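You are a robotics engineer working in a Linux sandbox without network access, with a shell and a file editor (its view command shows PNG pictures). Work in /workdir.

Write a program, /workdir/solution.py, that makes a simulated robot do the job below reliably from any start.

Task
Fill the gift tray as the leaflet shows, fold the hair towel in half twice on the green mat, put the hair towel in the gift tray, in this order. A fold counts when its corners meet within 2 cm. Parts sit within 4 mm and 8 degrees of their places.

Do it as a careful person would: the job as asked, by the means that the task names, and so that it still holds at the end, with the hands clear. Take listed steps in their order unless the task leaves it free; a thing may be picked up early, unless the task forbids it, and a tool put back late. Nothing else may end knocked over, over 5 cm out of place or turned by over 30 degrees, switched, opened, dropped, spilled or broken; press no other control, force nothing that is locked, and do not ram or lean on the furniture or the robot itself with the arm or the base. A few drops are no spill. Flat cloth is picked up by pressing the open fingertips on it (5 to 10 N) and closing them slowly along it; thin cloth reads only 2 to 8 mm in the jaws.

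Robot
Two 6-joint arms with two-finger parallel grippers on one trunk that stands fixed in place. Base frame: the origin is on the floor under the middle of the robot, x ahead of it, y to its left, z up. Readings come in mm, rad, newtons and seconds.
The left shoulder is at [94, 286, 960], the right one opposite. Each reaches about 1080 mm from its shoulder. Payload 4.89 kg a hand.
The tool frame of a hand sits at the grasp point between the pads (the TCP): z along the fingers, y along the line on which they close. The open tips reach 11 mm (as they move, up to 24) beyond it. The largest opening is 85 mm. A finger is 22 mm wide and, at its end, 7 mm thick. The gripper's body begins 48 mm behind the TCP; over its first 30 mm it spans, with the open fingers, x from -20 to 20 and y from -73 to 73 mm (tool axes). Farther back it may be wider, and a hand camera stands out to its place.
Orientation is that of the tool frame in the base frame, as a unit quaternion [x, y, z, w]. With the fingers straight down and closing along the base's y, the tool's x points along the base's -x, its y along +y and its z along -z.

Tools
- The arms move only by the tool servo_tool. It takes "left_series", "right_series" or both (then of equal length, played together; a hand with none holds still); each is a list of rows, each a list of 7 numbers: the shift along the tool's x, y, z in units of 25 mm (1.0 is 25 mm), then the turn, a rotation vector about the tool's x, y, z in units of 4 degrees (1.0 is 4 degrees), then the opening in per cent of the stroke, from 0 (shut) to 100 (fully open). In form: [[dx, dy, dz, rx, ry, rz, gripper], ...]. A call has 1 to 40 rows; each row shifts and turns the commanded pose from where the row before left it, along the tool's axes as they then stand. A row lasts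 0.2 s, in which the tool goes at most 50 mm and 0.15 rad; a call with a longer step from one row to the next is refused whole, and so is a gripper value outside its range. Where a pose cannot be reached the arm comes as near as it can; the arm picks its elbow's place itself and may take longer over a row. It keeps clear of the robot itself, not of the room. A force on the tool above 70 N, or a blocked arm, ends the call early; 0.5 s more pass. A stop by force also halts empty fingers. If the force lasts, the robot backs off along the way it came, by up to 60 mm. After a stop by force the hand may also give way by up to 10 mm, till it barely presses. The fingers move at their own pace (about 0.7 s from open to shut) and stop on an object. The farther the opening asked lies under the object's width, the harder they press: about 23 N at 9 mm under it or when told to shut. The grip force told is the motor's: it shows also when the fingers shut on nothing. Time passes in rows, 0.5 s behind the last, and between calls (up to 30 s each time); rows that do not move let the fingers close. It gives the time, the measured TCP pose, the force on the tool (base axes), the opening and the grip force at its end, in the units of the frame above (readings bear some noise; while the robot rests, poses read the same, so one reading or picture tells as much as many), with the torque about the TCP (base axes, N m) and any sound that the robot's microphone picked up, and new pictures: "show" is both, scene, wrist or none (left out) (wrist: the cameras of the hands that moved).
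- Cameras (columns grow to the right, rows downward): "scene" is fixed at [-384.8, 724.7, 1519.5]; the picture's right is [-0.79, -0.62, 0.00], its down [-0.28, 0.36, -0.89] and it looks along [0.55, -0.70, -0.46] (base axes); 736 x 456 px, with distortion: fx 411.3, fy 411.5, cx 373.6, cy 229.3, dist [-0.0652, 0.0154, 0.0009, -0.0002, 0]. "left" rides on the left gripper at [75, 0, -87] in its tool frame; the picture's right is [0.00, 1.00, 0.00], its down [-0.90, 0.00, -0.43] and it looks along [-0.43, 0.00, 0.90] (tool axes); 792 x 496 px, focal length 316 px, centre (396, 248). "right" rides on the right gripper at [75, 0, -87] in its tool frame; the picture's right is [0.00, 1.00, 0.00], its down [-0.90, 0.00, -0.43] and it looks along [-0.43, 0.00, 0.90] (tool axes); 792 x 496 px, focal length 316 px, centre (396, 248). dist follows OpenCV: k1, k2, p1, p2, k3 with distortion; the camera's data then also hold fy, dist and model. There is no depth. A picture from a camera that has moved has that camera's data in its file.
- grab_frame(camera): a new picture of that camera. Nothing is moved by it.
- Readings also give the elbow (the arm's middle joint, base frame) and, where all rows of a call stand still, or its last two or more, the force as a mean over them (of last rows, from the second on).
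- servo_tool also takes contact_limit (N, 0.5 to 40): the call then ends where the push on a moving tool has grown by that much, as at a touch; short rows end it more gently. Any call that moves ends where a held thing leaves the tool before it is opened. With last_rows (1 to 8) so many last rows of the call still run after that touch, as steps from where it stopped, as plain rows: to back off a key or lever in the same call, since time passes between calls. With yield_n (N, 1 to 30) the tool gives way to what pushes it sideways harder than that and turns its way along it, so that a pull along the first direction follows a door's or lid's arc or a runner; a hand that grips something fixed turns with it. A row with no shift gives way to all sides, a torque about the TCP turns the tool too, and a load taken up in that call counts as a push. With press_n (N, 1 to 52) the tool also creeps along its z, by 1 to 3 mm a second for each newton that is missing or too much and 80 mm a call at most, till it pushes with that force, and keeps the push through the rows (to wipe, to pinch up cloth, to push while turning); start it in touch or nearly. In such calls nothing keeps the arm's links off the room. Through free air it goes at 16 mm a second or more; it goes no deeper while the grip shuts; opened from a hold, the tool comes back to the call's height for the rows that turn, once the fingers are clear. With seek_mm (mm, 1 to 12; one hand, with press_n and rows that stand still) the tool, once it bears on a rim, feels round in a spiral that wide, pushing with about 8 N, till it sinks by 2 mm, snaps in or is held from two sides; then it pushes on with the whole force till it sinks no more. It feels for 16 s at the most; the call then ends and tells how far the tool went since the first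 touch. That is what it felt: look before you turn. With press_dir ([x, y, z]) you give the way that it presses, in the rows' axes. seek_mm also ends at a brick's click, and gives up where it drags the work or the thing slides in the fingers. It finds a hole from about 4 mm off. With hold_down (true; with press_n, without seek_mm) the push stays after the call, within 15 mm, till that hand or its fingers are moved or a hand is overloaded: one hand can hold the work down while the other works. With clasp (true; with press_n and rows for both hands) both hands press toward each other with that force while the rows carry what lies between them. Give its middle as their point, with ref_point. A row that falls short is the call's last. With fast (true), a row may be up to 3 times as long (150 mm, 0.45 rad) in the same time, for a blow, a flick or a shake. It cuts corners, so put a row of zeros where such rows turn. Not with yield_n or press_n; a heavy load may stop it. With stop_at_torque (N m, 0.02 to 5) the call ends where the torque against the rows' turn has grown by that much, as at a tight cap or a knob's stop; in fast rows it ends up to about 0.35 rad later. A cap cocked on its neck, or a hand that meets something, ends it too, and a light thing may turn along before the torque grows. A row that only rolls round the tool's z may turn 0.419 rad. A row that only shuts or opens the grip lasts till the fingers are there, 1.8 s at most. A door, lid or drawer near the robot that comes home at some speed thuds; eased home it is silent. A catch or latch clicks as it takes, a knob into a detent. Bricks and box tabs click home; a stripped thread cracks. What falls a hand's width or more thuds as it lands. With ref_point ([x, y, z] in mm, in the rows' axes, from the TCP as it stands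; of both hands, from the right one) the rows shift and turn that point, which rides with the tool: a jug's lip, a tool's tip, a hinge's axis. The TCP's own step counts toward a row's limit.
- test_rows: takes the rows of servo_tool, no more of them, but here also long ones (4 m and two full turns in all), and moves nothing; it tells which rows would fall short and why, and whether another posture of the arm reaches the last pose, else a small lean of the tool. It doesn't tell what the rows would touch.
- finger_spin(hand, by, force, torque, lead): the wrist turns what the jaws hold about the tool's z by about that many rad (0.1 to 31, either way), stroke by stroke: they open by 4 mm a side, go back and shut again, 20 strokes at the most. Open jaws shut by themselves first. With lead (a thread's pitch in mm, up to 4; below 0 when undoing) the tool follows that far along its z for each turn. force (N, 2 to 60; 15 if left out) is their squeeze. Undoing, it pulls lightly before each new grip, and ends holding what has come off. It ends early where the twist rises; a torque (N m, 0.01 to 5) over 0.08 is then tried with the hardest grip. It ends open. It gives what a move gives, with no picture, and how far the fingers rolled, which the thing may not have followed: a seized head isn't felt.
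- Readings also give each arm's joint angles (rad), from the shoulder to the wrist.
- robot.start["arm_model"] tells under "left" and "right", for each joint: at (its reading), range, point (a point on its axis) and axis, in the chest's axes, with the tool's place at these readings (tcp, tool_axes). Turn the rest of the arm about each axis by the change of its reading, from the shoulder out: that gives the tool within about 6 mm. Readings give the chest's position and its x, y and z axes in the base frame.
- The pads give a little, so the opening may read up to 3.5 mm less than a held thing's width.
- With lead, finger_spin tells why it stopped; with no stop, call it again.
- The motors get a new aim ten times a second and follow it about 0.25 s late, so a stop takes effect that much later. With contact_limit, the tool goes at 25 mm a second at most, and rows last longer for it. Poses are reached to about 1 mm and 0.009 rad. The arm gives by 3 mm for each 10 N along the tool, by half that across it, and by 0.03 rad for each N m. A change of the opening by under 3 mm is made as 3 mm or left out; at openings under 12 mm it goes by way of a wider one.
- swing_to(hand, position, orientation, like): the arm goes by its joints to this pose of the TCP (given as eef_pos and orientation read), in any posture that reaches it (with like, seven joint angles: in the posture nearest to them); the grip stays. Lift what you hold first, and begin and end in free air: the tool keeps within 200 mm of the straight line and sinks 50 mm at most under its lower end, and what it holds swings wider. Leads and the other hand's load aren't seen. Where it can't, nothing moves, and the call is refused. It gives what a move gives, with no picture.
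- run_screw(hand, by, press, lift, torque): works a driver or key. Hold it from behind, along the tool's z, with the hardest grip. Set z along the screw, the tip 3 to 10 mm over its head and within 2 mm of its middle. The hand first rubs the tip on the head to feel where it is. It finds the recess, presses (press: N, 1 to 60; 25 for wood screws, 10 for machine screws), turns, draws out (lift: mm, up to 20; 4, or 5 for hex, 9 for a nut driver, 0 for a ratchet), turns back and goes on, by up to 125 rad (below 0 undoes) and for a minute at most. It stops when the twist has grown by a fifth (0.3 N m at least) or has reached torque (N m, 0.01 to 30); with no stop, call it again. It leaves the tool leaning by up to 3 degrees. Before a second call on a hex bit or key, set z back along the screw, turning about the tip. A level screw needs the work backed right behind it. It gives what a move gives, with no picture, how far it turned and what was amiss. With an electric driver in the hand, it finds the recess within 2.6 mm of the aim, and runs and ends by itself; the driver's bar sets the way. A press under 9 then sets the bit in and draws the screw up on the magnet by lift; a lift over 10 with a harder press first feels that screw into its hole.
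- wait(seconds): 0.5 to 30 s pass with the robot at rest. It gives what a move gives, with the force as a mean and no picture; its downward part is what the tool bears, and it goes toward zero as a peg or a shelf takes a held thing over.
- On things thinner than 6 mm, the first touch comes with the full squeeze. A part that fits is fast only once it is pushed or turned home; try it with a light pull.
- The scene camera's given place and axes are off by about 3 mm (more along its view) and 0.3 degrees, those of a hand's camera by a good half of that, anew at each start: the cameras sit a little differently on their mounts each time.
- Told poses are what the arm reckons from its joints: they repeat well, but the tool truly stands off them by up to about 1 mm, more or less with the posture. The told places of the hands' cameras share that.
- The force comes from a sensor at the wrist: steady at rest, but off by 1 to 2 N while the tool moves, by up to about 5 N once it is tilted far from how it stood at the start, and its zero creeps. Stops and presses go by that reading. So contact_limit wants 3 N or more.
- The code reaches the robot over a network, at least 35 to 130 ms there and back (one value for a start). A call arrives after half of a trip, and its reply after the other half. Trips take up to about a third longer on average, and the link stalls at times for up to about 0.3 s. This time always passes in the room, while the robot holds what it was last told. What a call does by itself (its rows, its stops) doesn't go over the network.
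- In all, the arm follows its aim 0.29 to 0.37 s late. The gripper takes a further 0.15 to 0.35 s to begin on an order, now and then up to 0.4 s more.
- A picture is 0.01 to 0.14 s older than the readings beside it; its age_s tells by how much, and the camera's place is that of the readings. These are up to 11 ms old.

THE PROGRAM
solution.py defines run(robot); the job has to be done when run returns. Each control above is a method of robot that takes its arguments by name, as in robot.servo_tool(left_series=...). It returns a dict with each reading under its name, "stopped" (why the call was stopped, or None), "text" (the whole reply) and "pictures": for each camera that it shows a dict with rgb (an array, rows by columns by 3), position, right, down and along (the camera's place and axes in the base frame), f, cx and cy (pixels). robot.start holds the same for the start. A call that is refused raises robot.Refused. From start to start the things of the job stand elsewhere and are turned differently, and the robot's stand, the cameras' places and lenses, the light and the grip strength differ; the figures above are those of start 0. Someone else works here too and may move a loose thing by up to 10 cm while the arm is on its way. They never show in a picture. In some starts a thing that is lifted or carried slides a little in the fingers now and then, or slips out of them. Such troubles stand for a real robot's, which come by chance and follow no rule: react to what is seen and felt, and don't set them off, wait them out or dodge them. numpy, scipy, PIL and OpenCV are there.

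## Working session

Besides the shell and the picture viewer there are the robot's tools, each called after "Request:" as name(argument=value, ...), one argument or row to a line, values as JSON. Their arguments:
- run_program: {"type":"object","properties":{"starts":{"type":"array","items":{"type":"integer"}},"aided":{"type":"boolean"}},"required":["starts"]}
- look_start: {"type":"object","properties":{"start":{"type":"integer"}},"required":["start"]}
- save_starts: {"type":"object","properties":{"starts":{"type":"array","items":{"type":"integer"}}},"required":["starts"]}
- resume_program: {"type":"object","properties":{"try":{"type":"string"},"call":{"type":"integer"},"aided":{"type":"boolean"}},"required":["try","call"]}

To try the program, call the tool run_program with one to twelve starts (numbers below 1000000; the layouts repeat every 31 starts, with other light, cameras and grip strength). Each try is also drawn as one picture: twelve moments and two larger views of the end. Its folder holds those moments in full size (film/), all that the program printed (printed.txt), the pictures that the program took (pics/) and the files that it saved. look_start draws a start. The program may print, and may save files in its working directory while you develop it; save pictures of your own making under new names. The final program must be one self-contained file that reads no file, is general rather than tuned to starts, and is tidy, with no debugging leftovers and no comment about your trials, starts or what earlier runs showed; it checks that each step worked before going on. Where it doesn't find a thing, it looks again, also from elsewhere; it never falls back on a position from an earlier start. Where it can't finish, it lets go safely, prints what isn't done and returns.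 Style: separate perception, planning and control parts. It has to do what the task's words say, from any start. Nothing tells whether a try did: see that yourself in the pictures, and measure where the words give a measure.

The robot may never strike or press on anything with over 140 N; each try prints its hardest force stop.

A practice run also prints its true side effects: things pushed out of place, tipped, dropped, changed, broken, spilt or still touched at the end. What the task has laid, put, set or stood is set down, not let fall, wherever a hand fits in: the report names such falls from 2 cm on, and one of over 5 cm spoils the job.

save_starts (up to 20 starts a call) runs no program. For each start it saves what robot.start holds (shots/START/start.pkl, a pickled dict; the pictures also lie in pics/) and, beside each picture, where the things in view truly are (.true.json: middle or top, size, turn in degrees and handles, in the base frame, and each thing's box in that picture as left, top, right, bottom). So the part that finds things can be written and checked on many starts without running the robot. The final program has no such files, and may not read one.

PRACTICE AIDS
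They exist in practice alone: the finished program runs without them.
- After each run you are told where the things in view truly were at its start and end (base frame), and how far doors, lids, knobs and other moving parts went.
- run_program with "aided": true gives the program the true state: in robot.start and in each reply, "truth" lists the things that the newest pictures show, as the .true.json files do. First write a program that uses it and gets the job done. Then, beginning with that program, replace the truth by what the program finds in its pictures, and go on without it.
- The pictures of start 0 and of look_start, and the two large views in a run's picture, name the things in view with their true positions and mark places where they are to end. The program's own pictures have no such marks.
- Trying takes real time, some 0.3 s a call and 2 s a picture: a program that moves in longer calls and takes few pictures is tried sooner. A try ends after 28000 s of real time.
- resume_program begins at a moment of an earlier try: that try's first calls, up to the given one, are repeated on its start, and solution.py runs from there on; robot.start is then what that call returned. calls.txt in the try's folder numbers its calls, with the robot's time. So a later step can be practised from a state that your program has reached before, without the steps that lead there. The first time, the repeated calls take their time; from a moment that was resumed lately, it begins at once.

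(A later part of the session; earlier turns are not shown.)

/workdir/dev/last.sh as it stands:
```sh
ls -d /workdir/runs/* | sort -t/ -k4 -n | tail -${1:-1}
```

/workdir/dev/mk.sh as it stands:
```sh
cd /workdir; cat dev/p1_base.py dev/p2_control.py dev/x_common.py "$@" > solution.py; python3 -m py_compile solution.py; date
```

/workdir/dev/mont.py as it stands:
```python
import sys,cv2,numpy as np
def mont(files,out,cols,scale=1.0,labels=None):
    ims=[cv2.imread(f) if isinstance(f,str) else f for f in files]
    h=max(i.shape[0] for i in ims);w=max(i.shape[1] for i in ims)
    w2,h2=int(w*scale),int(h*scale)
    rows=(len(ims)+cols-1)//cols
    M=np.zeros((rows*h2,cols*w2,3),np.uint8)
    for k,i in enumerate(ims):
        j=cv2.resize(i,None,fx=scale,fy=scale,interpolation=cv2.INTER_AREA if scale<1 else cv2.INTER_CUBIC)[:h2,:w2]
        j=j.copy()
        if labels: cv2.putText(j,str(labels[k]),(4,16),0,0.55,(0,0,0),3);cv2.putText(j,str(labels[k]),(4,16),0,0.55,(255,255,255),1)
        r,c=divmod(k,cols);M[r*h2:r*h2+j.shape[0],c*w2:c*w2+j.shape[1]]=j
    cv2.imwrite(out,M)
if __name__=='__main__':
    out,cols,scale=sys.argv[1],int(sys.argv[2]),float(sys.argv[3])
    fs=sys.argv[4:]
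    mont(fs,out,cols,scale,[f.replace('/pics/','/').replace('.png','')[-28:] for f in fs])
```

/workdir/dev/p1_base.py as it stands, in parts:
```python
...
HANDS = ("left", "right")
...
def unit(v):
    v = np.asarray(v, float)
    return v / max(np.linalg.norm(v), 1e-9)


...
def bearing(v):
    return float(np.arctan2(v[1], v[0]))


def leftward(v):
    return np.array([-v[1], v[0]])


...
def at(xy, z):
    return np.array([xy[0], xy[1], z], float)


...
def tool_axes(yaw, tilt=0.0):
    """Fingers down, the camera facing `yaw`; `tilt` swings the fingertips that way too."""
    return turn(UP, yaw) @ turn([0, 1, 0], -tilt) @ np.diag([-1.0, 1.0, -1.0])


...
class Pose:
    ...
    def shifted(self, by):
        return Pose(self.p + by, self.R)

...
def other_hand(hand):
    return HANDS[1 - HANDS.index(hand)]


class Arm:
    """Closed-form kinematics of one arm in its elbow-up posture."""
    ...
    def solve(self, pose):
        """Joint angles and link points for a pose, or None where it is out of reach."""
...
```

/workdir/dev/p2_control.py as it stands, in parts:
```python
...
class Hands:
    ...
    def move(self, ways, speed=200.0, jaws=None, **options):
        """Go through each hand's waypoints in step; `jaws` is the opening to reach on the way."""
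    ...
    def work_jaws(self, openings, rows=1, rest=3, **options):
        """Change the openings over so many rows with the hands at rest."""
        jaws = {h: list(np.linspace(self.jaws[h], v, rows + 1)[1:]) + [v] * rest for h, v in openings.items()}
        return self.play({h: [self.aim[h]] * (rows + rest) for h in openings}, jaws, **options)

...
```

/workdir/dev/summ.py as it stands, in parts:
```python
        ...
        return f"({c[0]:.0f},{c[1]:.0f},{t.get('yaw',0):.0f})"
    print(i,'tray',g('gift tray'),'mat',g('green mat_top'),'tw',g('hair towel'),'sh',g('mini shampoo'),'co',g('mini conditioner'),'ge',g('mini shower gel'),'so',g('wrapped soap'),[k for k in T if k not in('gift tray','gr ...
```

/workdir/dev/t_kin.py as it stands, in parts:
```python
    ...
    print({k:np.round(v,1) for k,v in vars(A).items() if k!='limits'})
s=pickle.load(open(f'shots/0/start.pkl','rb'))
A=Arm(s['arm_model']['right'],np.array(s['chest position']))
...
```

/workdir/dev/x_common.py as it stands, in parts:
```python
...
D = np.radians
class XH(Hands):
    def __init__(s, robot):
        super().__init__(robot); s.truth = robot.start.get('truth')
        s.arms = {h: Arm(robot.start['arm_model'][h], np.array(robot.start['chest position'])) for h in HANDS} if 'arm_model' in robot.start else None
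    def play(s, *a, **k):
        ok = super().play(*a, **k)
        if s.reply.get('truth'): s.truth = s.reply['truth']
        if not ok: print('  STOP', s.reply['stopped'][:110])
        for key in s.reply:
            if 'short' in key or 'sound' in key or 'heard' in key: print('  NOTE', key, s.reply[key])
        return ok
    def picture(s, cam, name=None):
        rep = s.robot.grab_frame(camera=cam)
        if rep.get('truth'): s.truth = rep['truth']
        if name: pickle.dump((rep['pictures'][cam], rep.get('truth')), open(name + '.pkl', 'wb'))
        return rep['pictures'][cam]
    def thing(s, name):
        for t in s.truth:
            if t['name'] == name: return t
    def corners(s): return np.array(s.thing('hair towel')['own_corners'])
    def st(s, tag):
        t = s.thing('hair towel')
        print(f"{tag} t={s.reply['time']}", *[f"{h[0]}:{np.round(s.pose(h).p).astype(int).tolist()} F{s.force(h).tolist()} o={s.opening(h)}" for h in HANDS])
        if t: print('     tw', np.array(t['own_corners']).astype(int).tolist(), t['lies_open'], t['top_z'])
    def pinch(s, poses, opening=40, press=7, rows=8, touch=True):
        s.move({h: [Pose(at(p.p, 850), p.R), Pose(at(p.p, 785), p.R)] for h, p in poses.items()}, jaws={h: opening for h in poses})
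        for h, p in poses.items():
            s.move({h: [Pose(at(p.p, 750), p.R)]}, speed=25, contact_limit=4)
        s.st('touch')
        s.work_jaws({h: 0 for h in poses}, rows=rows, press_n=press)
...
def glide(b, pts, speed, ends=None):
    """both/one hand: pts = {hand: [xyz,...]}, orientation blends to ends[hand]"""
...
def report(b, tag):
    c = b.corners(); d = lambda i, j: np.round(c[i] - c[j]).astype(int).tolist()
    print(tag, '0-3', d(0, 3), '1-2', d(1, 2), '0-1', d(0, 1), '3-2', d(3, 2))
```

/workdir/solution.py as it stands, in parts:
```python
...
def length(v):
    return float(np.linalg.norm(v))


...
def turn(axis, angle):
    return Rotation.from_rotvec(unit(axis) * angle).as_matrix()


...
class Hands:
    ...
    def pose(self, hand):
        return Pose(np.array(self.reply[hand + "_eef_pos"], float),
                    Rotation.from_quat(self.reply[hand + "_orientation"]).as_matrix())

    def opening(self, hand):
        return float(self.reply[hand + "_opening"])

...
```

```bash
cd /workdir; cat > dev/fitcoll.py <<'E'
import pickle,re,collections
exec(open('dev/p1_base.py').read())
S=pickle.load(open('shots/0/start.pkl','rb'))
A={h:Arm(S['arm_model'][h],np.array(S['chest position'])) for h in HANDS}
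out=pickle.load(open('runs/010_start0/coll.pkl','rb'))
print(collections.Counter(re.sub(r'[-\d.]+','',t)[:90] for _,t in out).most_common(8))
def segs(h,p,R):
    j,l=A[h].solve(Pose(p,R)); z=R[:,2]; inn=l['side']*np.sign(A[h].wrist_offset)
    w2=l['centre']-100*l['neck']
    return [(l['elbow'],l['wrist']),(l['wrist']-35*inn,l['wrist']+60*inn),(l['wrist'],w2),(w2-35*l['neck'],l['centre']),(l['centre']-35*z,l['centre']+100*z),
            (p-140*z,p-70*z),(p-50*z+30*R[:,1],p-50*z-30*R[:,1]),(p+R@[30,0,-100],p+R@[75,0,-95]),(p-40*z,p+10*z)]
def dmat(a,b):
    t=np.linspace(0,1,14)[:,None]
    a=np.array([s[0]+t*(s[1]-s[0]) for s in a]); b=np.array([s[0]+t*(s[1]-s[0]) for s in b])
    return np.linalg.norm(a[:,None,:,None]-b[None,:,None,:],axis=-1).min((2,3))
X=[];Y=[]
for tr,t in out:
    rows=[int(r) for r in re.findall(r'\(row (\d+): the arm would meet the other',t)]
    if 'short' in t and not rows: continue
    k=min(rows)-1 if rows else 28
    if k<5: continue
    for i,y in ((k-1,0),(k,1)):
        if i<28: X.append(dmat(segs('left',*tr['left'][i]),segs('right',*tr['right'][i])));Y.append(y)
X=np.array(X);Y=np.array(Y);print(len(Y),Y.sum())
def gap(r): return (X-r[:,None]-r[None,:]).min((1,2))
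def cost(r):
    g=gap(r); return np.sum(np.where(Y==1,np.maximum(g+1,0)*2,np.maximum(1-g,0))**1.3)
r=optimize.differential_evolution(cost,[(10,75)]*9,seed=1,maxiter=150,tol=1e-4).x
print(r.round(),cost(r)); g=gap(r)
print('hit gaps',np.percentile(g[Y==1],[0,5,50,90,95,99,100]).round(),'free gaps',np.percentile(g[Y==0],[0,1,5,25,50]).round())
G=(X-r[:,None]-r[None,:])[Y==1].reshape(Y.sum(),-1).argmin(1); print(collections.Counter(tuple(sorted(divmod(int(k),9))) for k in G).most_common(14))
E
python3 dev/fitcoll.py
```

```text
[('every row is in reach', 250), ('left hand would fall short: row  (row : the arm would meet the other arm; short by  mm and', 31), ('left hand would fall short: row , ,  (row : the arm would meet the other arm; short by  mm', 29), ('left hand would fall short: row ,  (row : the arm would meet the other arm; short by  mm a', 17), ('right hand would fall short: row  (row : the arm would meet the other arm; short by  mm an', 2), ('left hand would fall short: row , , , ,  (row : the arm would meet the other arm; short by', 1)]
406 78
[14. 10. 10. 24. 31. 10. 10. 10. 10.] 17433.065814571433
hit gaps [-19.  -9.  11.  19.  21.  21.  21.] free gaps [-57. -56. -49. -20.  -5.]
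[((4, 4), 31), ((3, 4), 24), ((5, 7), 9), ((6, 6), 8), ((7, 7), 4), ((4, 7), 2)]
```

```bash
cd /workdir; python3 - <<'E'
s=open('dev/fitcoll.py').read()
a=s.index("X=[];Y=[]"); b=s.index("X=np.array(X)")
s=s[:a]+'''X=[];Y=[]
rest={'left':(np.array([620,250,1000.]),tool_axes(0,0)),'right':(np.array([620,-250,1000.]),tool_axes(0,0))}
for tr,t in out:
  for h in HANDS:
    m=re.search(h+r' hand would fall short: row (\\d+)[^\\n]*meet the other',t)
    k=int(m.group(1))-1 if m else 28
    for i,y in ((k-1,0),(k,1)):
        if 0<=i<28: X.append(dmat(segs(h,*tr[h][i]),segs(other_hand(h),*rest[other_hand(h)])));Y.append(y)
'''+s[b:]
open('dev/fitcoll2.py','w').write(s)
E
python3 dev/fitcoll2.py | tail -4
```

```text
789 129
[30. 44. 42. 75. 75. 28. 75. 75. 36.] 174792.79110512615
hit gaps [-133.  -56.  105.  219.  251.  301.  312.] free gaps [-148. -109.  -66.   18.   93.]
[((6, 7), 41), ((4, 6), 35), ((6, 6), 23), ((3, 6), 19), ((4, 4), 7), ((4, 7), 2), ((3, 4), 2)]
```

```bash
cd /workdir; cat > dev/fitcoll3.py <<'E'
s=open('dev/fitcoll.py').read(); exec(s[:s.index("X=[];Y=[]")])
rest={'left':(np.array([620,250,1000.]),tool_axes(0,0)),'right':(np.array([620,-250,1000.]),tool_axes(0,0))}
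r=np.array([42,42,42,42,42,38,25,25,12.])
def gap(a,b):
    G=dmat(a,b)-r[:,None]-r[None]; return int(G.min()),divmod(int(G.argmin()),9)
for tr,t in out[:34]:
    ms=re.findall(r'(left|right) hand would fall short: row ([\d, ]+)',t)
    both=[gap(segs('left',*tr['left'][i]),segs('right',*tr['right'][i]))[0] for i in range(3,28,3)]
    l=[gap(segs('left',*tr['left'][i]),segs('right',*rest['right']))[0] for i in range(3,28,6)]
    rr=[gap(segs('left',*rest['left']),segs('right',*tr['right'][i]))[0] for i in range(3,28,6)]
    print([(a[0],b) for a,b in ms],both,l,rr)
E
python3 dev/fitcoll3.py | tail -34
```

```text
[] [250, 217, 180, 144, 109, 76, 46, 4, -34] [145, 117, 94, 77, 71] [444, 412, 382, 355, 315]
[('l', '22 ')] [207, 168, 132, 97, 62, 26, -11, -52, -80] [397, 363, 332, 301, 264] [205, 178, 157, 144, 132]
[] [225, 189, 150, 106, 62, 20, -14, -32, -60] [308, 288, 272, 263, 260] [325, 293, 261, 227, 191]
[] [158, 119, 83, 50, 16, -18, -55, -73, -69] [88, 47, 11, -18, -29] [462, 434, 405, 367, 330]
[] [307, 263, 218, 174, 130, 87, 46, 8, -22] [280, 236, 191, 146, 102] [417, 374, 331, 288, 246]
[('l', '20 ')] [215, 172, 130, 87, 45, 3, -36, -69, -73] [114, 74, 38, 13, 8] [437, 404, 374, 344, 312]
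[] [287, 243, 199, 156, 113, 72, 35, 9, -28] [265, 232, 202, 173, 140] [367, 327, 284, 242, 200]
[] [291, 252, 214, 178, 133, 89, 44, 0, -36] [324, 290, 258, 229, 200] [295, 262, 232, 206, 187]
[] [333, 288, 243, 198, 153, 109, 64, 20, -21] [461, 425, 390, 358, 328] [264, 227, 188, 143, 100]
[] [236, 192, 149, 107, 66, 28, -6, -35, -76] [434, 396, 356, 316, 276] [213, 177, 145, 105, 65]
[('l', '15 ')] [136, 93, 51, 12, -19, -41, -63, -79, -79] [108, 87, 69, 51, 46] [296, 260, 227, 198, 174]
[] [325, 280, 235, 190, 145, 101, 56, 12, -30] [260, 219, 179, 142, 108] [487, 445, 404, 364, 325]
[('l', '22, 23, 24 '), ('r', '23, 24 ')] [198, 157, 117, 78, 44, 16, -8, -35, -63] [160, 128, 103, 88, 87] [335, 306, 270, 238, 209]
[] [231, 213, 174, 135, 98, 64, 33, 12, -14] [143, 112, 86, 56, 29] [412, 398, 383, 364, 350]
[('l', '23, 24, 25 '), ('r', '24, 25 ')] [205, 161, 117, 75, 36, 7, -24, -47, -78] [332, 291, 250, 210, 173] [293, 251, 209, 169, 131]
[('l', '28 ')] [281, 241, 204, 167, 129, 89, 50, 9, -31] [386, 356, 319, 280, 241] [264, 227, 192, 162, 136]
[] [241, 198, 156, 114, 72, 30, -11, -53, -71] [441, 406, 371, 337, 297] [142, 109, 82, 53, 21]
[] [354, 310, 265, 220, 176, 132, 88, 43, 0] [419, 385, 349, 306, 262] [359, 321, 285, 252, 221]
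[] [269, 230, 186, 142, 99, 58, 19, -18, -48] [194, 158, 126, 100, 85] [374, 335, 297, 262, 229]
[] [235, 198, 161, 126, 95, 66, 37, -6, -42] [274, 251, 217, 186, 158] [287, 251, 218, 189, 166]
[] [263, 219, 175, 131, 88, 45, 2, -33, -58] [427, 394, 363, 336, 311] [227, 192, 155, 115, 74]
[] [274, 230, 187, 143, 102, 62, 28, 12, -26] [415, 374, 334, 296, 257] [324, 286, 250, 217, 182]
[] [264, 220, 176, 134, 92, 53, 12, -24, -47] [247, 203, 159, 116, 73] [411, 374, 339, 306, 275]
[] [286, 243, 200, 157, 115, 76, 40, -2, -44] [490, 447, 404, 361, 319] [205, 169, 137, 106, 75]
[('l', '18, 19, 20 '), ('r', '19, 20 ')] [173, 130, 89, 48, 11, -18, -44, -71, -76] [114, 81, 41, 7, -8] [404, 381, 355, 324, 295]
[] [196, 163, 134, 112, 81, 37, -2, -30, -54] [143, 115, 89, 74, 75] [364, 328, 294, 262, 235]
[] [317, 272, 227, 183, 138, 94, 50, 9, -27] [393, 350, 307, 264, 222] [342, 299, 257, 216, 175]
[] [301, 256, 212, 168, 123, 79, 36, -3, -41] [425, 382, 340, 298, 257] [272, 228, 184, 141, 99]
[] [329, 284, 239, 195, 150, 105, 60, 16, -25] [413, 370, 326, 281, 237] [322, 283, 247, 213, 183]
[] [314, 269, 224, 179, 134, 90, 46, 3, -35] [433, 389, 345, 301, 258] [246, 206, 167, 132, 102]
[] [188, 181, 145, 104, 63, 26, -4, -20, -34] [114, 93, 70, 52, 48] [360, 328, 299, 274, 254]
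[] [218, 181, 146, 115, 90, 70, 32, -5, -39] [179, 142, 110, 85, 72] [316, 278, 243, 210, 182]
[] [230, 191, 153, 117, 78, 33, -11, -55, -58] [359, 321, 284, 250, 218] [216, 179, 144, 115, 93]
[('l', '27, 28 '), ('r', '28 ')] [277, 243, 200, 158, 118, 76, 34, -6, -44] [449, 409, 370, 332, 297] [186, 145, 106, 70, 41]
```

```bash
cd /workdir
sed -i "s/if 'short' in key or/if 'reach' in key or 'short' in key or/" dev/x_common.py
cat > dev/e7.py <<'E'
def run(robot):
    b = XH(robot)
    b.picture('right')
    c = b.corners()
    near, far = (c[0] + c[3]) / 2, (c[1] + c[2]) / 2
    u = unit((far - near)[:2]); a = bearing(u)
    L = Pose(at(near[:2] + 14 * u, 770), tool_axes(a, D(15)))
    R = Pose(at(far[:2] - 14 * u, 770), tool_axes(a, D(5)))
    b.move({'right': [Pose(at(R.p, 900), R.R)]})
    b.move({'left': [Pose(at(L.p, 900), L.R)]})
    b.pinch({'left': L, 'right': R}, opening=40)
    b.picture('left'); b.picture('right'); b.st('pinched')
    def go2(pts, speed, back=0):
        glide(b, {h: [at(P.p[:2] + s * leftward(u) - back * u, z) for s, z in pts] for h, P in zip(HANDS, (L, R))}, speed)
    go2([(0, 900), (-110, 985)], 120, 20)
    b.picture('left'); b.picture('scene'); b.st('hang2'); report(b, 'hang2')
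    go2([(-50, 955), (0, 915), (115, 800), (130, 780)], 120, 10)
    b.picture('left'); b.st('laid2')
    b.work_jaws({h: 30 for h in HANDS}, rows=1, rest=1)
    b.move({'left': [b.aim['left'].shifted([0, 0, 80]), Pose(np.array([640, 250, 950.]), tool_axes(0, 0))], 'right': [b.aim['right'].shifted([0, 0, 80]), b.aim['right'].shifted([0, 0, 80]), Pose(np.array([760, -125, 1000.]), tool_axes(0, D(-15)))]})
    b.picture('right', 'fold1'); b.st('fold1'); report(b, 'fold1')
E
bash dev/mk.sh dev/e7.py
```

```text
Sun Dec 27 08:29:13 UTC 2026
```

Request:
resume_program(
  try="runs/009_start0",
  call=26,
  aided=true,
)

```text
start 0: the program ran to its end; ended at 80 s after 17 calls; force stops 0; side effects: none; picture: runs/011_start0/film.png
truly, at the start (base frame, mm): mini shampoo middle [654.0, 365.0, 782.0], turned 115.0 degrees; mini conditioner middle [629.0, 277.0, 782.0], turned 74.0 degrees; mini shower gel middle [655.0, 218.0, 782.0], turned -85.0 degrees; wrapped soap middle [635.0, 143.0, 760.0], turned 158.0 degrees; hair towel middle [795.0, -185.0, 762.0], its own corners [[793.0, -189.0, 746.0], [919.0, -281.0, 749.0], [865.0, -75.0, 745.0], [678.0, -76.0, 745.0]], 38% lying open; green mat top [775.0, -155.0, 742.0], turned -90.0 degrees; gift tray top [864.0, 235.0, 745.0], turned 180.0 degrees; gift tray middle [830.0, 235.0, 757.0], turned 180.0 degrees
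truly, at the end (base frame, mm): mini shampoo middle [654.0, 365.0, 782.0], turned 115.0 degrees; mini conditioner middle [629.0, 277.0, 782.0], turned 74.0 degrees; mini shower gel middle [655.0, 218.0, 782.0], turned -85.0 degrees; wrapped soap middle [635.0, 143.0, 760.0], turned 158.0 degrees; hair towel middle [777.0, -119.0, 748.0], its own corners [[640.0, -225.0, 753.0], [916.0, -218.0, 752.0], [916.0, -207.0, 745.0], [640.0, -212.0, 746.0]], 51% lying open; green mat top [775.0, -155.0, 742.0], turned -90.0 degrees; gift tray top [864.0, 235.0, 745.0], turned 180.0 degrees; gift tray middle [830.0, 235.0, 757.0], turned 180.0 degrees; gift leaflet middle [1113.0, -10.0, 873.0], turned -89.0 degrees
truly, parts that move: red mailer left inner wall turns from 90 (shut) to 0 (open) degrees: -0 at the start, -0 to -0 on the way, -0 at the end; red mailer left wall top turns from 90 (shut) to 0 (open) degrees: -0 at the start, -0 to -0 on the way, -0 at the end; red mailer left outer wall turns from 90 (shut) to 0 (open) degrees: -0 at the start, -0 to -0 on the way, -0 at the end; red mailer left back ear turns from 90 (shut) to 0 (open) degrees: 0 at the start, 0 to 0 on the way, 0 at the end; red mailer left front ear turns from 90 (shut) to 0 (open) degrees: -0 at the start, -0 to -0 on the way, -0 at the end; red mailer left lid wing turns from 90 (shut) to 0 (open) degrees: 0 at the start, 0 to 0 on the way, 0 at the end; red mailer lid turns from 90 (shut) to 0 (open) degrees: -0 at the start, -0 to -0 on the way, -0 at the end
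  STOP stopped in row 6 (left hand): the force on the tool changed by as much as was asked; the commanded pose now li
  STOP stopped in row 6 (right hand): the force on the tool changed by as much as was asked; the commanded pose now l
touch t=55.2 l:[666, -158, 771] F[0.8, 0.9, 2.3] o=40.0 r:[910, -155, 768] F[0.0, 0.3, 1.4] o=40.0
     tw [[656, -368, 747], [929, -358, 751], [921, 45, 753], [649, 49, 745]] 1.0 753.0
pinched t=65.9 l:[667, -158, 771] F[0.5, 1.7, 7.0] o=6.0 r:[910, -155, 769] F[1.7, 0.4, 7.2] o=4.4
     tw [[653, -351, 747], [929, -342, 751], [923, 33, 751], [648, 33, 745]] 0.93 759.0
hang2 t=69.7 l:[648, -270, 983] F[1.2, 1.3, 0.0] o=5.6 r:[893, -267, 983] F[0.1, 0.7, -1.0] o=4.4
     tw [[634, -288, 763], [908, -280, 770], [908, -247, 771], [636, -268, 763]] 0.07 973.0
hang2 0-3 [-2, -20, 0] 1-2 [0, -33, -1] 0-1 [-274, -8, -7] 3-2 [-272, -21, -8]
laid2 t=74.1 l:[655, -30, 781] F[0.6, 0.0, 1.3] o=5.6 r:[899, -26, 781] F[0.3, 0.2, 0.5] o=4.4
     tw [[640, -225, 753], [916, -218, 752], [916, -207, 745], [640, -212, 746]] 0.5 770.0
fold1 t=79.8 l:[640, 250, 950] F[0.5, 0.7, -0.2] o=29.6 r:[759, -125, 1001] F[-0.9, -1.1, -0.8] o=30.4
     tw [[640, -225, 753], [916, -218, 752], [916, -207, 745], [640, -212, 746]] 0.51 774.0
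fold1 0-3 [0, -13, 7] 1-2 [0, -11, 7] 0-1 [-276, -7, 1] 3-2 [-276, -5, 1]
```

```bash
cd /workdir; d=$(bash dev/last.sh); python3 dev/mont.py view/a.png 3 0.65 $(ls $d/pics/*.png | tail -6)
```

```text
(no output)
```

View /workdir/view/a.png

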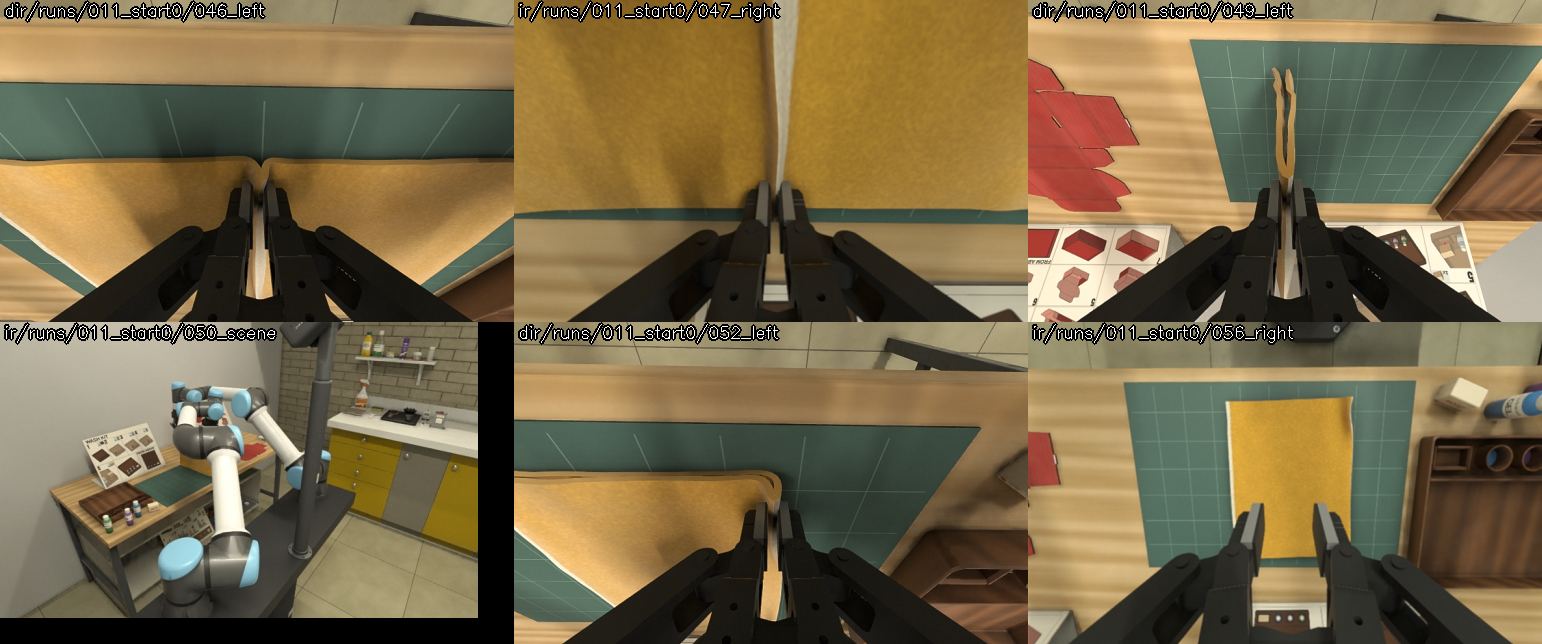

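```bash
cd /workdir; tail -18 runs/011_start0/calls.txt | tr '\n' ';'
```

```text
26 43.9 s grab_frame;27 44.0 s grab_frame;28 46.0 s servo_tool;29 49.4 s servo_tool;30 51.8 s servo_tool;31 53.5 s servo_tool;32 55.2 s servo_tool;33 65.9 s servo_tool;34 65.9 s grab_frame;35 66.0 s grab_frame;36 69.7 s servo_tool;37 69.8 s grab_frame;38 69.8 s grab_frame;39 74.1 s servo_tool;40 74.2 s grab_frame;41 75.9 s servo_tool;42 79.8 s servo_tool;43 79.8 s grab_frame;
```

```bash
cd /workdir
cat > dev/e8.py <<'E'
def run(robot):
    b = XH(robot)
    b.picture('right')
    c = b.corners()
    x = c[:, 0].mean()
    L = Pose(np.array([x, -45, 770]), tool_axes(D(-90), D(12)))
    R = Pose(np.array([x, -198, 770]), tool_axes(D(90), D(12)))
    b.move({'left': [Pose(at(L.p + [0, 60, 0], 900), L.R)], 'right': [Pose(at(R.p, 900), R.R)]})
    b.pinch({'left': L, 'right': R}, opening=55)
    b.picture('left'); b.picture('right'); b.st('pinched'); report(b, 'pinched')
    def go2(pts, speed):
        glide(b, {h: [at(P.p[:2] + [s, 0], z) for s, z in pts] for h, P in zip(HANDS, (L, R))}, speed)
    go2([(0, 860), (-80, 915)], 100)
    b.picture('left'); b.picture('right'); b.st('hang2'); report(b, 'hang2')
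    go2([(-20, 880), (30, 845), (80, 800), (100, 785)], 100)
    b.picture('right'); b.st('laid2'); report(b, 'laid2')
    b.work_jaws({h: 40 for h in HANDS}, rows=1, rest=1)
    b.move({h: [b.aim[h].shifted([25, 0, 0]), b.aim[h].shifted([40, 0, 20]), b.aim[h].shifted([40, 0, 80])] for h in HANDS}, speed=80)
    b.move({'left': [Pose(np.array([640, 250, 950.]), tool_axes(0, 0))], 'right': [b.aim['right'], Pose(np.array([780, -125, 930.]), tool_axes(0, D(-15)))]})
    b.picture('right', 'fold2'); b.st('fold2'); report(b, 'fold2')
E
bash dev/mk.sh dev/e8.py
```

```text
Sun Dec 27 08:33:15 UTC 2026
```

Request:
resume_program(
  try="runs/011_start0",
  call=42,
  aided=true,
)

```text
start 0: the program ran to its end; ended at 106 s after 17 calls; force stops 1, the hardest at 102 N; side effects: wk towel is still touched; picture: runs/012_start0/film.png
truly, at the start (base frame, mm): mini shampoo middle [654.0, 365.0, 782.0], turned 115.0 degrees; mini conditioner middle [629.0, 277.0, 782.0], turned 74.0 degrees; mini shower gel middle [655.0, 218.0, 782.0], turned -85.0 degrees; wrapped soap middle [635.0, 143.0, 760.0], turned 158.0 degrees; hair towel middle [795.0, -185.0, 762.0], its own corners [[793.0, -189.0, 746.0], [919.0, -281.0, 749.0], [865.0, -75.0, 745.0], [678.0, -76.0, 745.0]], 38% lying open; green mat top [775.0, -155.0, 742.0], turned -90.0 degrees; gift tray top [864.0, 235.0, 745.0], turned 180.0 degrees; gift tray middle [830.0, 235.0, 757.0], turned 180.0 degrees
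truly, at the end (base frame, mm): mini shampoo middle [654.0, 365.0, 782.0], turned 115.0 degrees; mini conditioner middle [629.0, 277.0, 782.0], turned 74.0 degrees; mini shower gel middle [655.0, 218.0, 782.0], turned -85.0 degrees; wrapped soap middle [635.0, 143.0, 760.0], turned 158.0 degrees; hair towel middle [802.0, -76.0, 759.0], its own corners [[766.0, -202.0, 755.0], [795.0, -174.0, 745.0], [771.0, -178.0, 745.0], [760.0, -191.0, 749.0]], 28% lying open; green mat top [775.0, -155.0, 742.0], turned -90.0 degrees; gift tray top [864.0, 235.0, 745.0], turned 180.0 degrees; gift tray middle [830.0, 235.0, 757.0], turned 180.0 degrees; gift leaflet middle [1113.0, -10.0, 873.0], turned -89.0 degrees; red mailer left inner wall middle [733.0, -561.0, 741.0], turned to -0.0 degrees (shut 90.0, open 0.0)
truly, parts that move: red mailer left inner wall turns from 90 (shut) to 0 (open) degrees: -0 at the start, -0 to -0 on the way, -0 at the end; red mailer left wall top turns from 90 (shut) to 0 (open) degrees: -0 at the start, -0 to -0 on the way, -0 at the end; red mailer left front ear turns from 90 (shut) to 0 (open) degrees: -0 at the start, -0 to -0 on the way, -0 at the end; red mailer left outer wall turns from 90 (shut) to 0 (open) degrees: -0 at the start, -0 to -0 on the way, -0 at the end; red mailer left back ear turns from 90 (shut) to 0 (open) degrees: 0 at the start, 0 to 0 on the way, 0 at the end; red mailer left lid wing turns from 90 (shut) to 0 (open) degrees: 0 at the start, 0 to 0 on the way, 0 at the end
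  STOP stopped in row 6 (left hand): the force on the tool changed by as much as was asked; the commanded pose now li
  STOP stopped in row 6 (right hand): the force on the tool changed by as much as was asked; the commanded pose now l
touch t=87.8 l:[778, -45, 771] F[1.1, 0.7, 1.9] o=55.5 r:[778, -198, 769] F[-0.2, 0.7, 2.3] o=55.5
     tw [[641, -225, 753], [916, -218, 752], [916, -207, 745], [641, -212, 746]] 0.5 774.0
pinched t=92.5 l:[778, -46, 774] F[0.4, 0.3, 7.2] o=12.0 r:[778, -198, 773] F[0.6, 1.6, 7.6] o=11.2
     tw [[665, -229, 754], [897, -218, 752], [898, -206, 745], [663, -217, 747]] 0.42 774.0
pinched 0-3 [2, -12, 7] 1-2 [-1, -12, 7] 0-1 [-232, -11, 2] 3-2 [-235, -11, 2]
hang2 t=96.0 l:[699, -44, 914] F[1.0, -0.4, 0.4] o=10.4 r:[698, -199, 912] F[-0.2, 1.0, -1.2] o=9.6
     tw [[666, -222, 779], [716, -211, 772], [695, -202, 764], [684, -212, 766]] 0.1 909.0
hang2 0-3 [-18, -10, 13] 1-2 [21, -9, 8] 0-1 [-50, -11, 7] 3-2 [-11, -10, 2]
laid2 t=99.8 l:[877, -45, 785] F[-1.1, -0.3, 5.0] o=10.4 r:[878, -198, 786] F[-0.8, 1.0, 2.2] o=10.0
     tw [[767, -231, 758], [798, -211, 745], [774, -207, 745], [759, -216, 749]] 0.26 783.0
laid2 0-3 [8, -15, 9] 1-2 [24, -4, 0] 0-1 [-31, -20, 13] 3-2 [-15, -9, 4]
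  NOTE left hand out of reach, approached as far as the arm can row 2 (row 2: joint 3 at its end (1 is at the shoulder); short by 15.0 mm and 0.0 rad)
  STOP stopped in row 6 (right hand): the force on the tool passed its limit at 102 N (the readings are from after th
fold2 t=105.5 l:[816, 18, 827] F[9.9, -19.8, -5.0] o=40.4 r:[891, -159, 786] F[-7.7, 20.1, 0.2] o=42.0
     tw [[766, -202, 755], [795, -174, 745], [771, -178, 745], [760, -191, 749]] 0.28 810.0
fold2 0-3 [6, -11, 6] 1-2 [24, 4, 0] 0-1 [-29, -28, 10] 3-2 [-11, -13, 4]
```

```bash
cd /workdir; d=$(bash dev/last.sh); python3 dev/mont.py view/a.png 3 0.65 $(ls $d/pics/*.png | tail -6)
```

```text
(no output)
```

View /workdir/view/a.png

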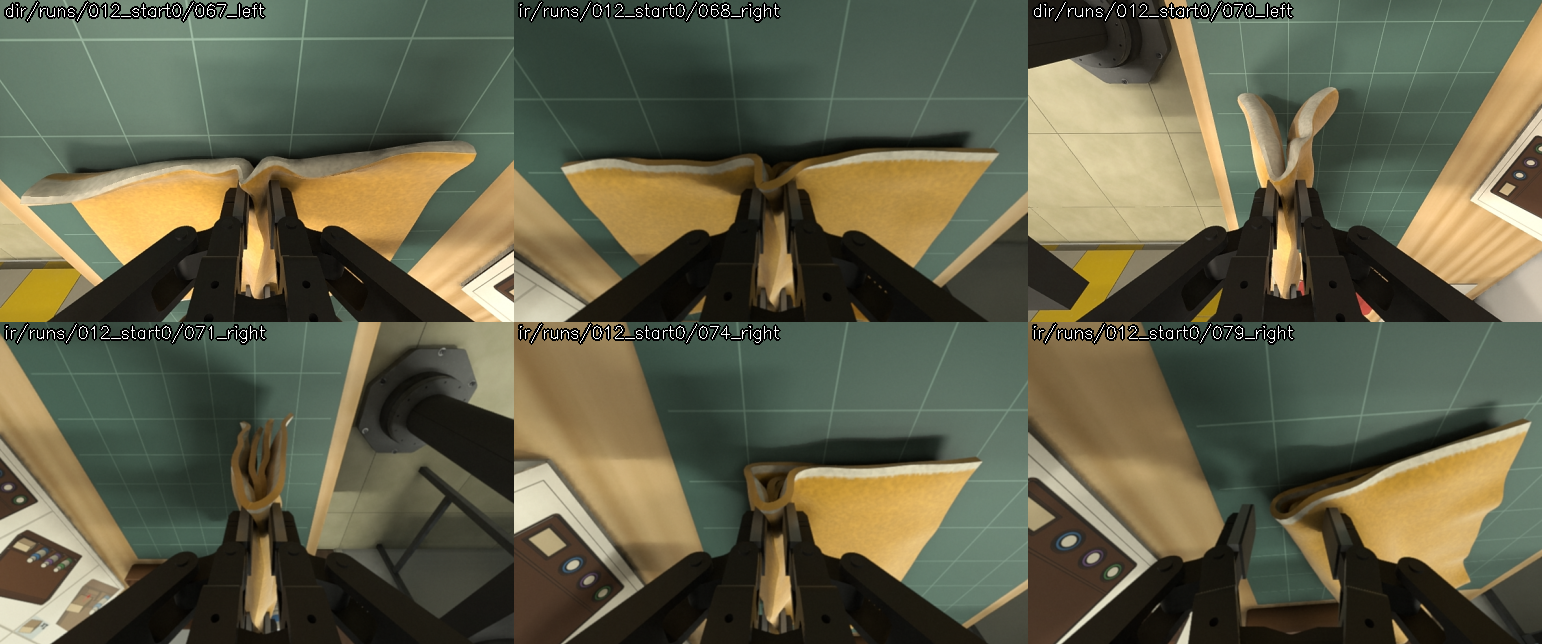

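```bash
cd /workdir
cat >> dev/x_common.py <<'E'
RADII = np.array([42, 42, 42, 42, 42, 38, 25, 25, 12.])
def segs(A, P):
    s = A.solve(P)
    if s is None: return None
    j, l = s; p, R = P.p, P.R; z = R[:, 2]; inn = l['side'] * np.sign(A.wrist_offset); w2 = l['centre'] - 100 * l['neck']
    S = [(l['elbow'], l['wrist']), (l['wrist'] - 35 * inn, l['wrist'] + 60 * inn), (l['wrist'], w2), (w2 - 35 * l['neck'], l['centre']), (l['centre'] - 35 * z, l['centre'] + 100 * z),
         (p - 140 * z, p - 70 * z), (p - 50 * z + 30 * R[:, 1], p - 50 * z - 30 * R[:, 1]), (p + R @ [30, 0, -100], p + R @ [75, 0, -95]), (p - 40 * z, p + 10 * z)]
    t = np.linspace(0, 1, 10)[:, None]
    return np.array([a + t * (b - a) for a, b in S])
_play = XH.play
def checked_play(s, tracks, *a, **k):
    n = len(next(iter(tracks.values())))
    for i in range(n):
        S = [segs(s.arms[h], tracks[h][i] if h in tracks else s.aim[h]) for h in HANDS]
        for h, x in zip(HANDS, S):
            if x is None: raise RuntimeError(f'{h} out of reach row {i} {tracks[h][i].p}')
        g = (np.linalg.norm(S[0][:, None, :, None] - S[1][None, :, None, :], axis=-1).min((2, 3)) - RADII[:, None] - RADII[None]).min()
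        if g < 3: raise RuntimeError(f'gap {g} row {i}')
    return _play(s, tracks, *a, **k)
XH.play = checked_play
def tw(b, tag):
    c = b.corners().astype(int); print(f"{tag} t={b.reply['time']} o={[b.opening(h) for h in HANDS]} z={[round(b.pose(h).p[2]) for h in HANDS]}", c.tolist(), b.thing('hair towel')['lies_open'], b.thing('hair towel')['top_z'])
def grab(b, poses, opening, press=7, rows=5, z=776):
    b.move({h: [Pose(at(p.p, 840), p.R), Pose(at(p.p, z), p.R)] for h, p in poses.items()}, jaws={h: opening for h in poses}, speed=150)
    b.work_jaws({h: 0 for h in poses}, rows=rows, rest=2, press_n=press)
E
cat > dev/fake.py <<'E'
"""dry run without physics: python3 dev/fake.py START"""
import sys, pickle, json, runpy, numpy as np
from scipy.spatial.transform import Rotation as Rot
class Fake:
    class Refused(Exception): pass
    def __init__(s, i):
        s.start = pickle.load(open(f'shots/{i}/start.pkl', 'rb'))
        s.start['truth'] = json.load(open(f'shots/{i}/pics/000_right.true.json'))['things']; s.st = dict(s.start); s.fake = True
    def servo_tool(s, **k):
        s.st = dict(s.st)
        for h in ('left', 'right'):
            if h + '_series' not in k: continue
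            p = np.array(s.st[h + '_eef_pos'], float); R = Rot.from_quat(s.st[h + '_orientation'])
            rows = k[h + '_series']; assert len(rows) <= 40
            for r in rows:
                assert np.linalg.norm(r[:3]) <= 2.001 and np.linalg.norm(r[3:6]) * 4 <= 8.6, r
                p = p + R.apply(np.array(r[:3]) * 25); R = R * Rot.from_rotvec(np.array(r[3:6]) * 4, degrees=True)
            s.st[h + '_eef_pos'] = p; s.st[h + '_orientation'] = R.as_quat(); s.st[h + '_opening'] = max(4, rows[-1][6] * .85)
        s.st['time'] = round(s.st['time'] + len(rows) * .2 + .9, 1)
        return s.st
    def grab_frame(s, camera): return s.st
    def wait(s, seconds): return s.st
if __name__ == '__main__':
    run = runpy.run_path('solution.py')['run']
    for i in sys.argv[1:]: run(Fake(int(i)))
E
cat > dev/e9.py <<'E'
KEYS = __KEYS__
def look(b, x=760, y=-155, z=1020, name=None):
    b.move({h: [b.aim[h].shifted([0, 0, max(0, 860 - b.aim[h].p[2])]) if b.aim[h].p[2] < 860 else b.aim[h]] for h in HANDS})
    b.move({'left': [Pose(np.array([640, 230, 950.]), tool_axes(0, 0))], 'right': [Pose(np.array([x, y, z]), tool_axes(0, D(-15)))]}, speed=240)
    b.picture('right', name)
def spread(b):
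    c = b.corners()
    L = Pose(at(c[2][:2] + [-14, -4], 770), tool_axes(D(-30), D(22))); R = Pose(at(c[1][:2] + [-12, 12], 770), tool_axes(D(10), D(5)))
    b.move({'left': [Pose(at(L.p + [-30, 60, 0], 900), L.R)], 'right': [Pose(at(R.p, 900), R.R)]}, speed=240)
    grab(b, {'left': L, 'right': R}, 36)
    def go(pts, speed, **k): glide(b, {'left': [(x, -155 + w, z) for x, z, w in pts], 'right': [(x, -155 - w, z) for x, z, w in pts]}, speed, **k)
    b.move({'left': [Pose(at(L.p, 850), L.R)], 'right': [Pose(at(R.p, 850), R.R)]})
    go([(740, 1070, 150), (560, 1030, 190)], 150, ends={'left': tool_axes(D(-45), D(20)), 'right': tool_axes(D(45), D(20))})
    go([(640, 1003, 190), (700, 965, 190), (885, 790, 190), (905, 775, 190)], 130)
    b.work_jaws({h: 30 for h in HANDS}, rows=1, rest=1)
    look(b, name='flat'); tw(b, 'flat')
FLAT = np.array([[656, -368, 747], [929, -358, 751], [921, 45, 753], [649, 49, 745.]])
def fold1_mid(b, roll, shift):
    c = FLAT if hasattr(b.robot, 'fake') else b.corners()
    mL, mR = (c[2] + c[3])[:2] / 2, (c[0] + c[1])[:2] / 2; v = unit(mL - mR); u = -leftward(v); a = bearing(u)
    P = {'left': Pose(at(mL - 14 * v + shift * u, 770), tool_axes(a - np.pi / 2, D(8))), 'right': Pose(at(mR + 14 * v + shift * u, 770), tool_axes(a + np.pi / 2, D(8)))}
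    b.move({h: [Pose(at(P[h].p, 880), P[h].R)] for h in HANDS}, speed=240)
    grab(b, P, 36)
    def go(pts, r): glide(b, {h: [at(P[h].p[:2] + s * u, z) for s, z in pts] for h in HANDS}, 120, ends={h: turn(at(v, 0), -D(r)) @ P[h].R for h in HANDS})
    go([(0, 860), (70, 912)], roll / 2)
    go([(20, 885), (-20, 850), (-85, 785), (-105, 772 - roll / 6)], roll)
    b.picture('right'); tw(b, 'laid1')
    b.work_jaws({h: 16 for h in HANDS}, rows=1, rest=1)
    b.move({h: [b.aim[h].shifted(at(-35 * u, 12)), b.aim[h].shifted(at(-45 * u, 80))] for h in HANDS}, speed=100)
    look(b, name='fold1'); tw(b, 'FOLD1')
def carry(b, P, T, lift, ends=None):
    s = np.linspace(0, 1, 13)[1:]
    glide(b, {h: [at(P[h].p[:2] + (T[h][:2] - P[h].p[:2]) * (1 - np.cos(np.pi * k)) / 2, 771 + (T[h][2] - 771) * k + lift * np.sin(np.pi * k)) for k in s] for h in P}, 130, ends=ends)
def fold1_edge(b, g, short):
    c = FLAT if hasattr(b.robot, 'fake') else b.corners()
    v = unit((c[3] - c[0])[:2]); u = -leftward(v); a = bearing(u); w = 34
    P = {'left': Pose(at(c[3][:2] - 14 * v + (g - w / 2) * u, 770), tool_axes(a - np.pi / 2, D(15))), 'right': Pose(at(c[0][:2] + 14 * v + (g - w / 2) * u, 770), tool_axes(a + np.pi / 2, D(15)))}
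    b.move({h: [Pose(at(P[h].p, 880), P[h].R)] for h in HANDS}, speed=240)
    grab(b, P, w); b.picture('right'); tw(b, 'pinch1')
    W = (c[1] + c[2] - c[0] - c[3])[:2] @ u / 2
    carry(b, P, {h: at(P[h].p[:2] + (W - (g - w / 2) - short) * u, 779) for h in HANDS}, 95)
    b.picture('right'); tw(b, 'laid1')
    b.work_jaws({h: 30 for h in HANDS}, rows=1, rest=1)
    look(b, name='fold1'); tw(b, 'FOLD1')
def fold2_edge(b, g, inset, short, side):
    c = (FLAT[[0, 0, 3, 3]] + [80, 0, 0]) if hasattr(b.robot, 'fake') else b.corners()
    A, B = (c[2] + c[3])[:2] / 2, (c[0] + c[1])[:2] / 2; v = unit(B - A); u = leftward(v); w = 40
    P = {'right': Pose(at(A + (g - w / 2) * v + side * inset * u, 770), tool_axes(bearing(u), D(15)))}
    b.move({'left': [Pose(np.array([600, 350, 950.]), tool_axes(0, 0))], 'right': [Pose(at(P['right'].p, 880), P['right'].R)]}, speed=240)
    grab(b, P, w, z=780); b.picture('right'); tw(b, 'pinch2')
    carry(b, P, {'right': at(B - short * v + side * inset * u, 790)}, 150)
    b.picture('right'); tw(b, 'laid2')
    b.work_jaws({'right': 36}, rows=1, rest=1)
    look(b, z=930, y=-240, name='fold2'); tw(b, 'FOLD2')
def run(robot):
    b = XH(robot); k = int(np.argmin([length(np.array(robot.start['left_eef_pos']) - q) for q in KEYS])); print('variant', k)
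    spread(b)
    if k == 0: fold1_mid(b, 45, 2); fold2_edge(b, 24, 45, 12, -1)
    if k == 1: fold1_mid(b, 60, 2); fold2_edge(b, 32, 65, 15, -1)
    if k == 2: fold1_edge(b, 18, 10); fold2_edge(b, 24, 25, 12, -1)
    if k == 3: fold1_edge(b, 26, 14); fold2_edge(b, 18, 45, 8, -1)
E
cat > dev/mkv.sh <<'E'
# build experiment with variant keys (starts 0,31,62,...)
cd /workdir; bash dev/mk.sh "$@"; python3 - <<'P'
import pickle,os
K=[pickle.load(open(f'shots/{31*k}/start.pkl','rb'))['left_eef_pos'] for k in range(12) if os.path.exists(f'shots/{31*k}')]
s=open('solution.py').read().replace('__KEYS__',repr(K)); open('solution.py','w').write(s)
P
E
```

```text
(no output)
```

Request:
save_starts(
  starts=[62,93,124,155,186,217,248,279,310,341],
)

```text
shots/62: start.pkl, pics/000_scene.true.json, pics/000_right.true.json, pics/000_left.true.json
shots/93: start.pkl, pics/000_scene.true.json, pics/000_right.true.json, pics/000_left.true.json
shots/124: start.pkl, pics/000_scene.true.json, pics/000_right.true.json, pics/000_left.true.json
shots/155: start.pkl, pics/000_scene.true.json, pics/000_right.true.json, pics/000_left.true.json
shots/186: start.pkl, pics/000_scene.true.json, pics/000_right.true.json, pics/000_left.true.json
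shots/217: start.pkl, pics/000_scene.true.json, pics/000_right.true.json, pics/000_left.true.json
shots/248: start.pkl, pics/000_scene.true.json, pics/000_right.true.json, pics/000_left.true.json
shots/279: start.pkl, pics/000_scene.true.json, pics/000_right.true.json, pics/000_left.true.json
shots/310: start.pkl, pics/000_scene.true.json, pics/000_right.true.json, pics/000_left.true.json
shots/341: start.pkl, pics/000_scene.true.json, pics/000_right.true.json, pics/000_left.true.json
```

```bash
cd /workdir; bash dev/mkv.sh dev/e9.py; python3 dev/fake.py 0 31 62 93 2>&1 | cut -c1-90 | grep -v '^  ' | tail -32
```

```text
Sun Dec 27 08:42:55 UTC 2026
variant 0
flat t=23.7 o=[30.0, 30.0] z=[950, 1020] [[793, -189, 746], [919, -281, 749], [865, -75, 7
laid1 t=37.8 o=[4.0, 4.0] z=[764, 764] [[793, -189, 746], [919, -281, 749], [865, -75, 745
FOLD1 t=46.0 o=[16.0, 16.0] z=[950, 1020] [[793, -189, 746], [919, -281, 749], [865, -75, 
pinch2 t=52.1 o=[16.0, 4.0] z=[950, 780] [[793, -189, 746], [919, -281, 749], [865, -75, 7
laid2 t=57.8 o=[16.0, 4.0] z=[950, 792] [[793, -189, 746], [919, -281, 749], [865, -75, 74
FOLD2 t=62.1 o=[16.0, 36.0] z=[950, 930] [[793, -189, 746], [919, -281, 749], [865, -75, 7
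variant 1
flat t=23.3 o=[30.0, 30.0] z=[950, 1020] [[793, -189, 746], [919, -281, 749], [865, -75, 7
laid1 t=37.4 o=[4.0, 4.0] z=[762, 762] [[793, -189, 746], [919, -281, 749], [865, -75, 745
FOLD1 t=45.8 o=[16.0, 16.0] z=[950, 1020] [[793, -189, 746], [919, -281, 749], [865, -75, 
pinch2 t=51.9 o=[16.0, 4.0] z=[950, 780] [[793, -189, 746], [919, -281, 749], [865, -75, 7
laid2 t=57.6 o=[16.0, 4.0] z=[950, 792] [[793, -189, 746], [919, -281, 749], [865, -75, 74
FOLD2 t=61.9 o=[16.0, 36.0] z=[950, 930] [[793, -189, 746], [919, -281, 749], [865, -75, 7
variant 2
flat t=23.5 o=[30.0, 30.0] z=[950, 1020] [[793, -189, 746], [919, -281, 749], [865, -75, 7
pinch1 t=31.0 o=[4.0, 4.0] z=[776, 776] [[793, -189, 746], [919, -281, 749], [865, -75, 74
laid1 t=35.3 o=[4.0, 4.0] z=[781, 781] [[793, -189, 746], [919, -281, 749], [865, -75, 745
FOLD1 t=41.2 o=[30.0, 30.0] z=[950, 1020] [[793, -189, 746], [919, -281, 749], [865, -75, 
pinch2 t=47.3 o=[30.0, 4.0] z=[950, 780] [[793, -189, 746], [919, -281, 749], [865, -75, 7
laid2 t=53.0 o=[30.0, 4.0] z=[950, 792] [[793, -189, 746], [919, -281, 749], [865, -75, 74
FOLD2 t=57.3 o=[30.0, 36.0] z=[950, 930] [[793, -189, 746], [919, -281, 749], [865, -75, 7
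variant 3
flat t=23.5 o=[30.0, 30.0] z=[950, 1020] [[793, -189, 746], [919, -281, 749], [865, -75, 7
pinch1 t=31.0 o=[4.0, 4.0] z=[776, 776] [[793, -189, 746], [919, -281, 749], [865, -75, 74
laid1 t=35.3 o=[4.0, 4.0] z=[781, 781] [[793, -189, 746], [919, -281, 749], [865, -75, 745
FOLD1 t=41.2 o=[30.0, 30.0] z=[950, 1020] [[793, -189, 746], [919, -281, 749], [865, -75, 
pinch2 t=47.3 o=[30.0, 4.0] z=[950, 780] [[793, -189, 746], [919, -281, 749], [865, -75, 7
laid2 t=53.2 o=[30.0, 4.0] z=[950, 792] [[793, -189, 746], [919, -281, 749], [865, -75, 74
FOLD2 t=57.5 o=[30.0, 36.0] z=[950, 930] [[793, -189, 746], [919, -281, 749], [865, -75, 7
```

```bash
cd /workdir; sed -i 's/fold1_mid(b, 60, 2)/fold1_mid(b, 55, 2)/; s#772 - roll / 6#772 - roll / 9#' dev/e9.py
bash dev/mkv.sh dev/e9.py
```

```text
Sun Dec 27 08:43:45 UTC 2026
```

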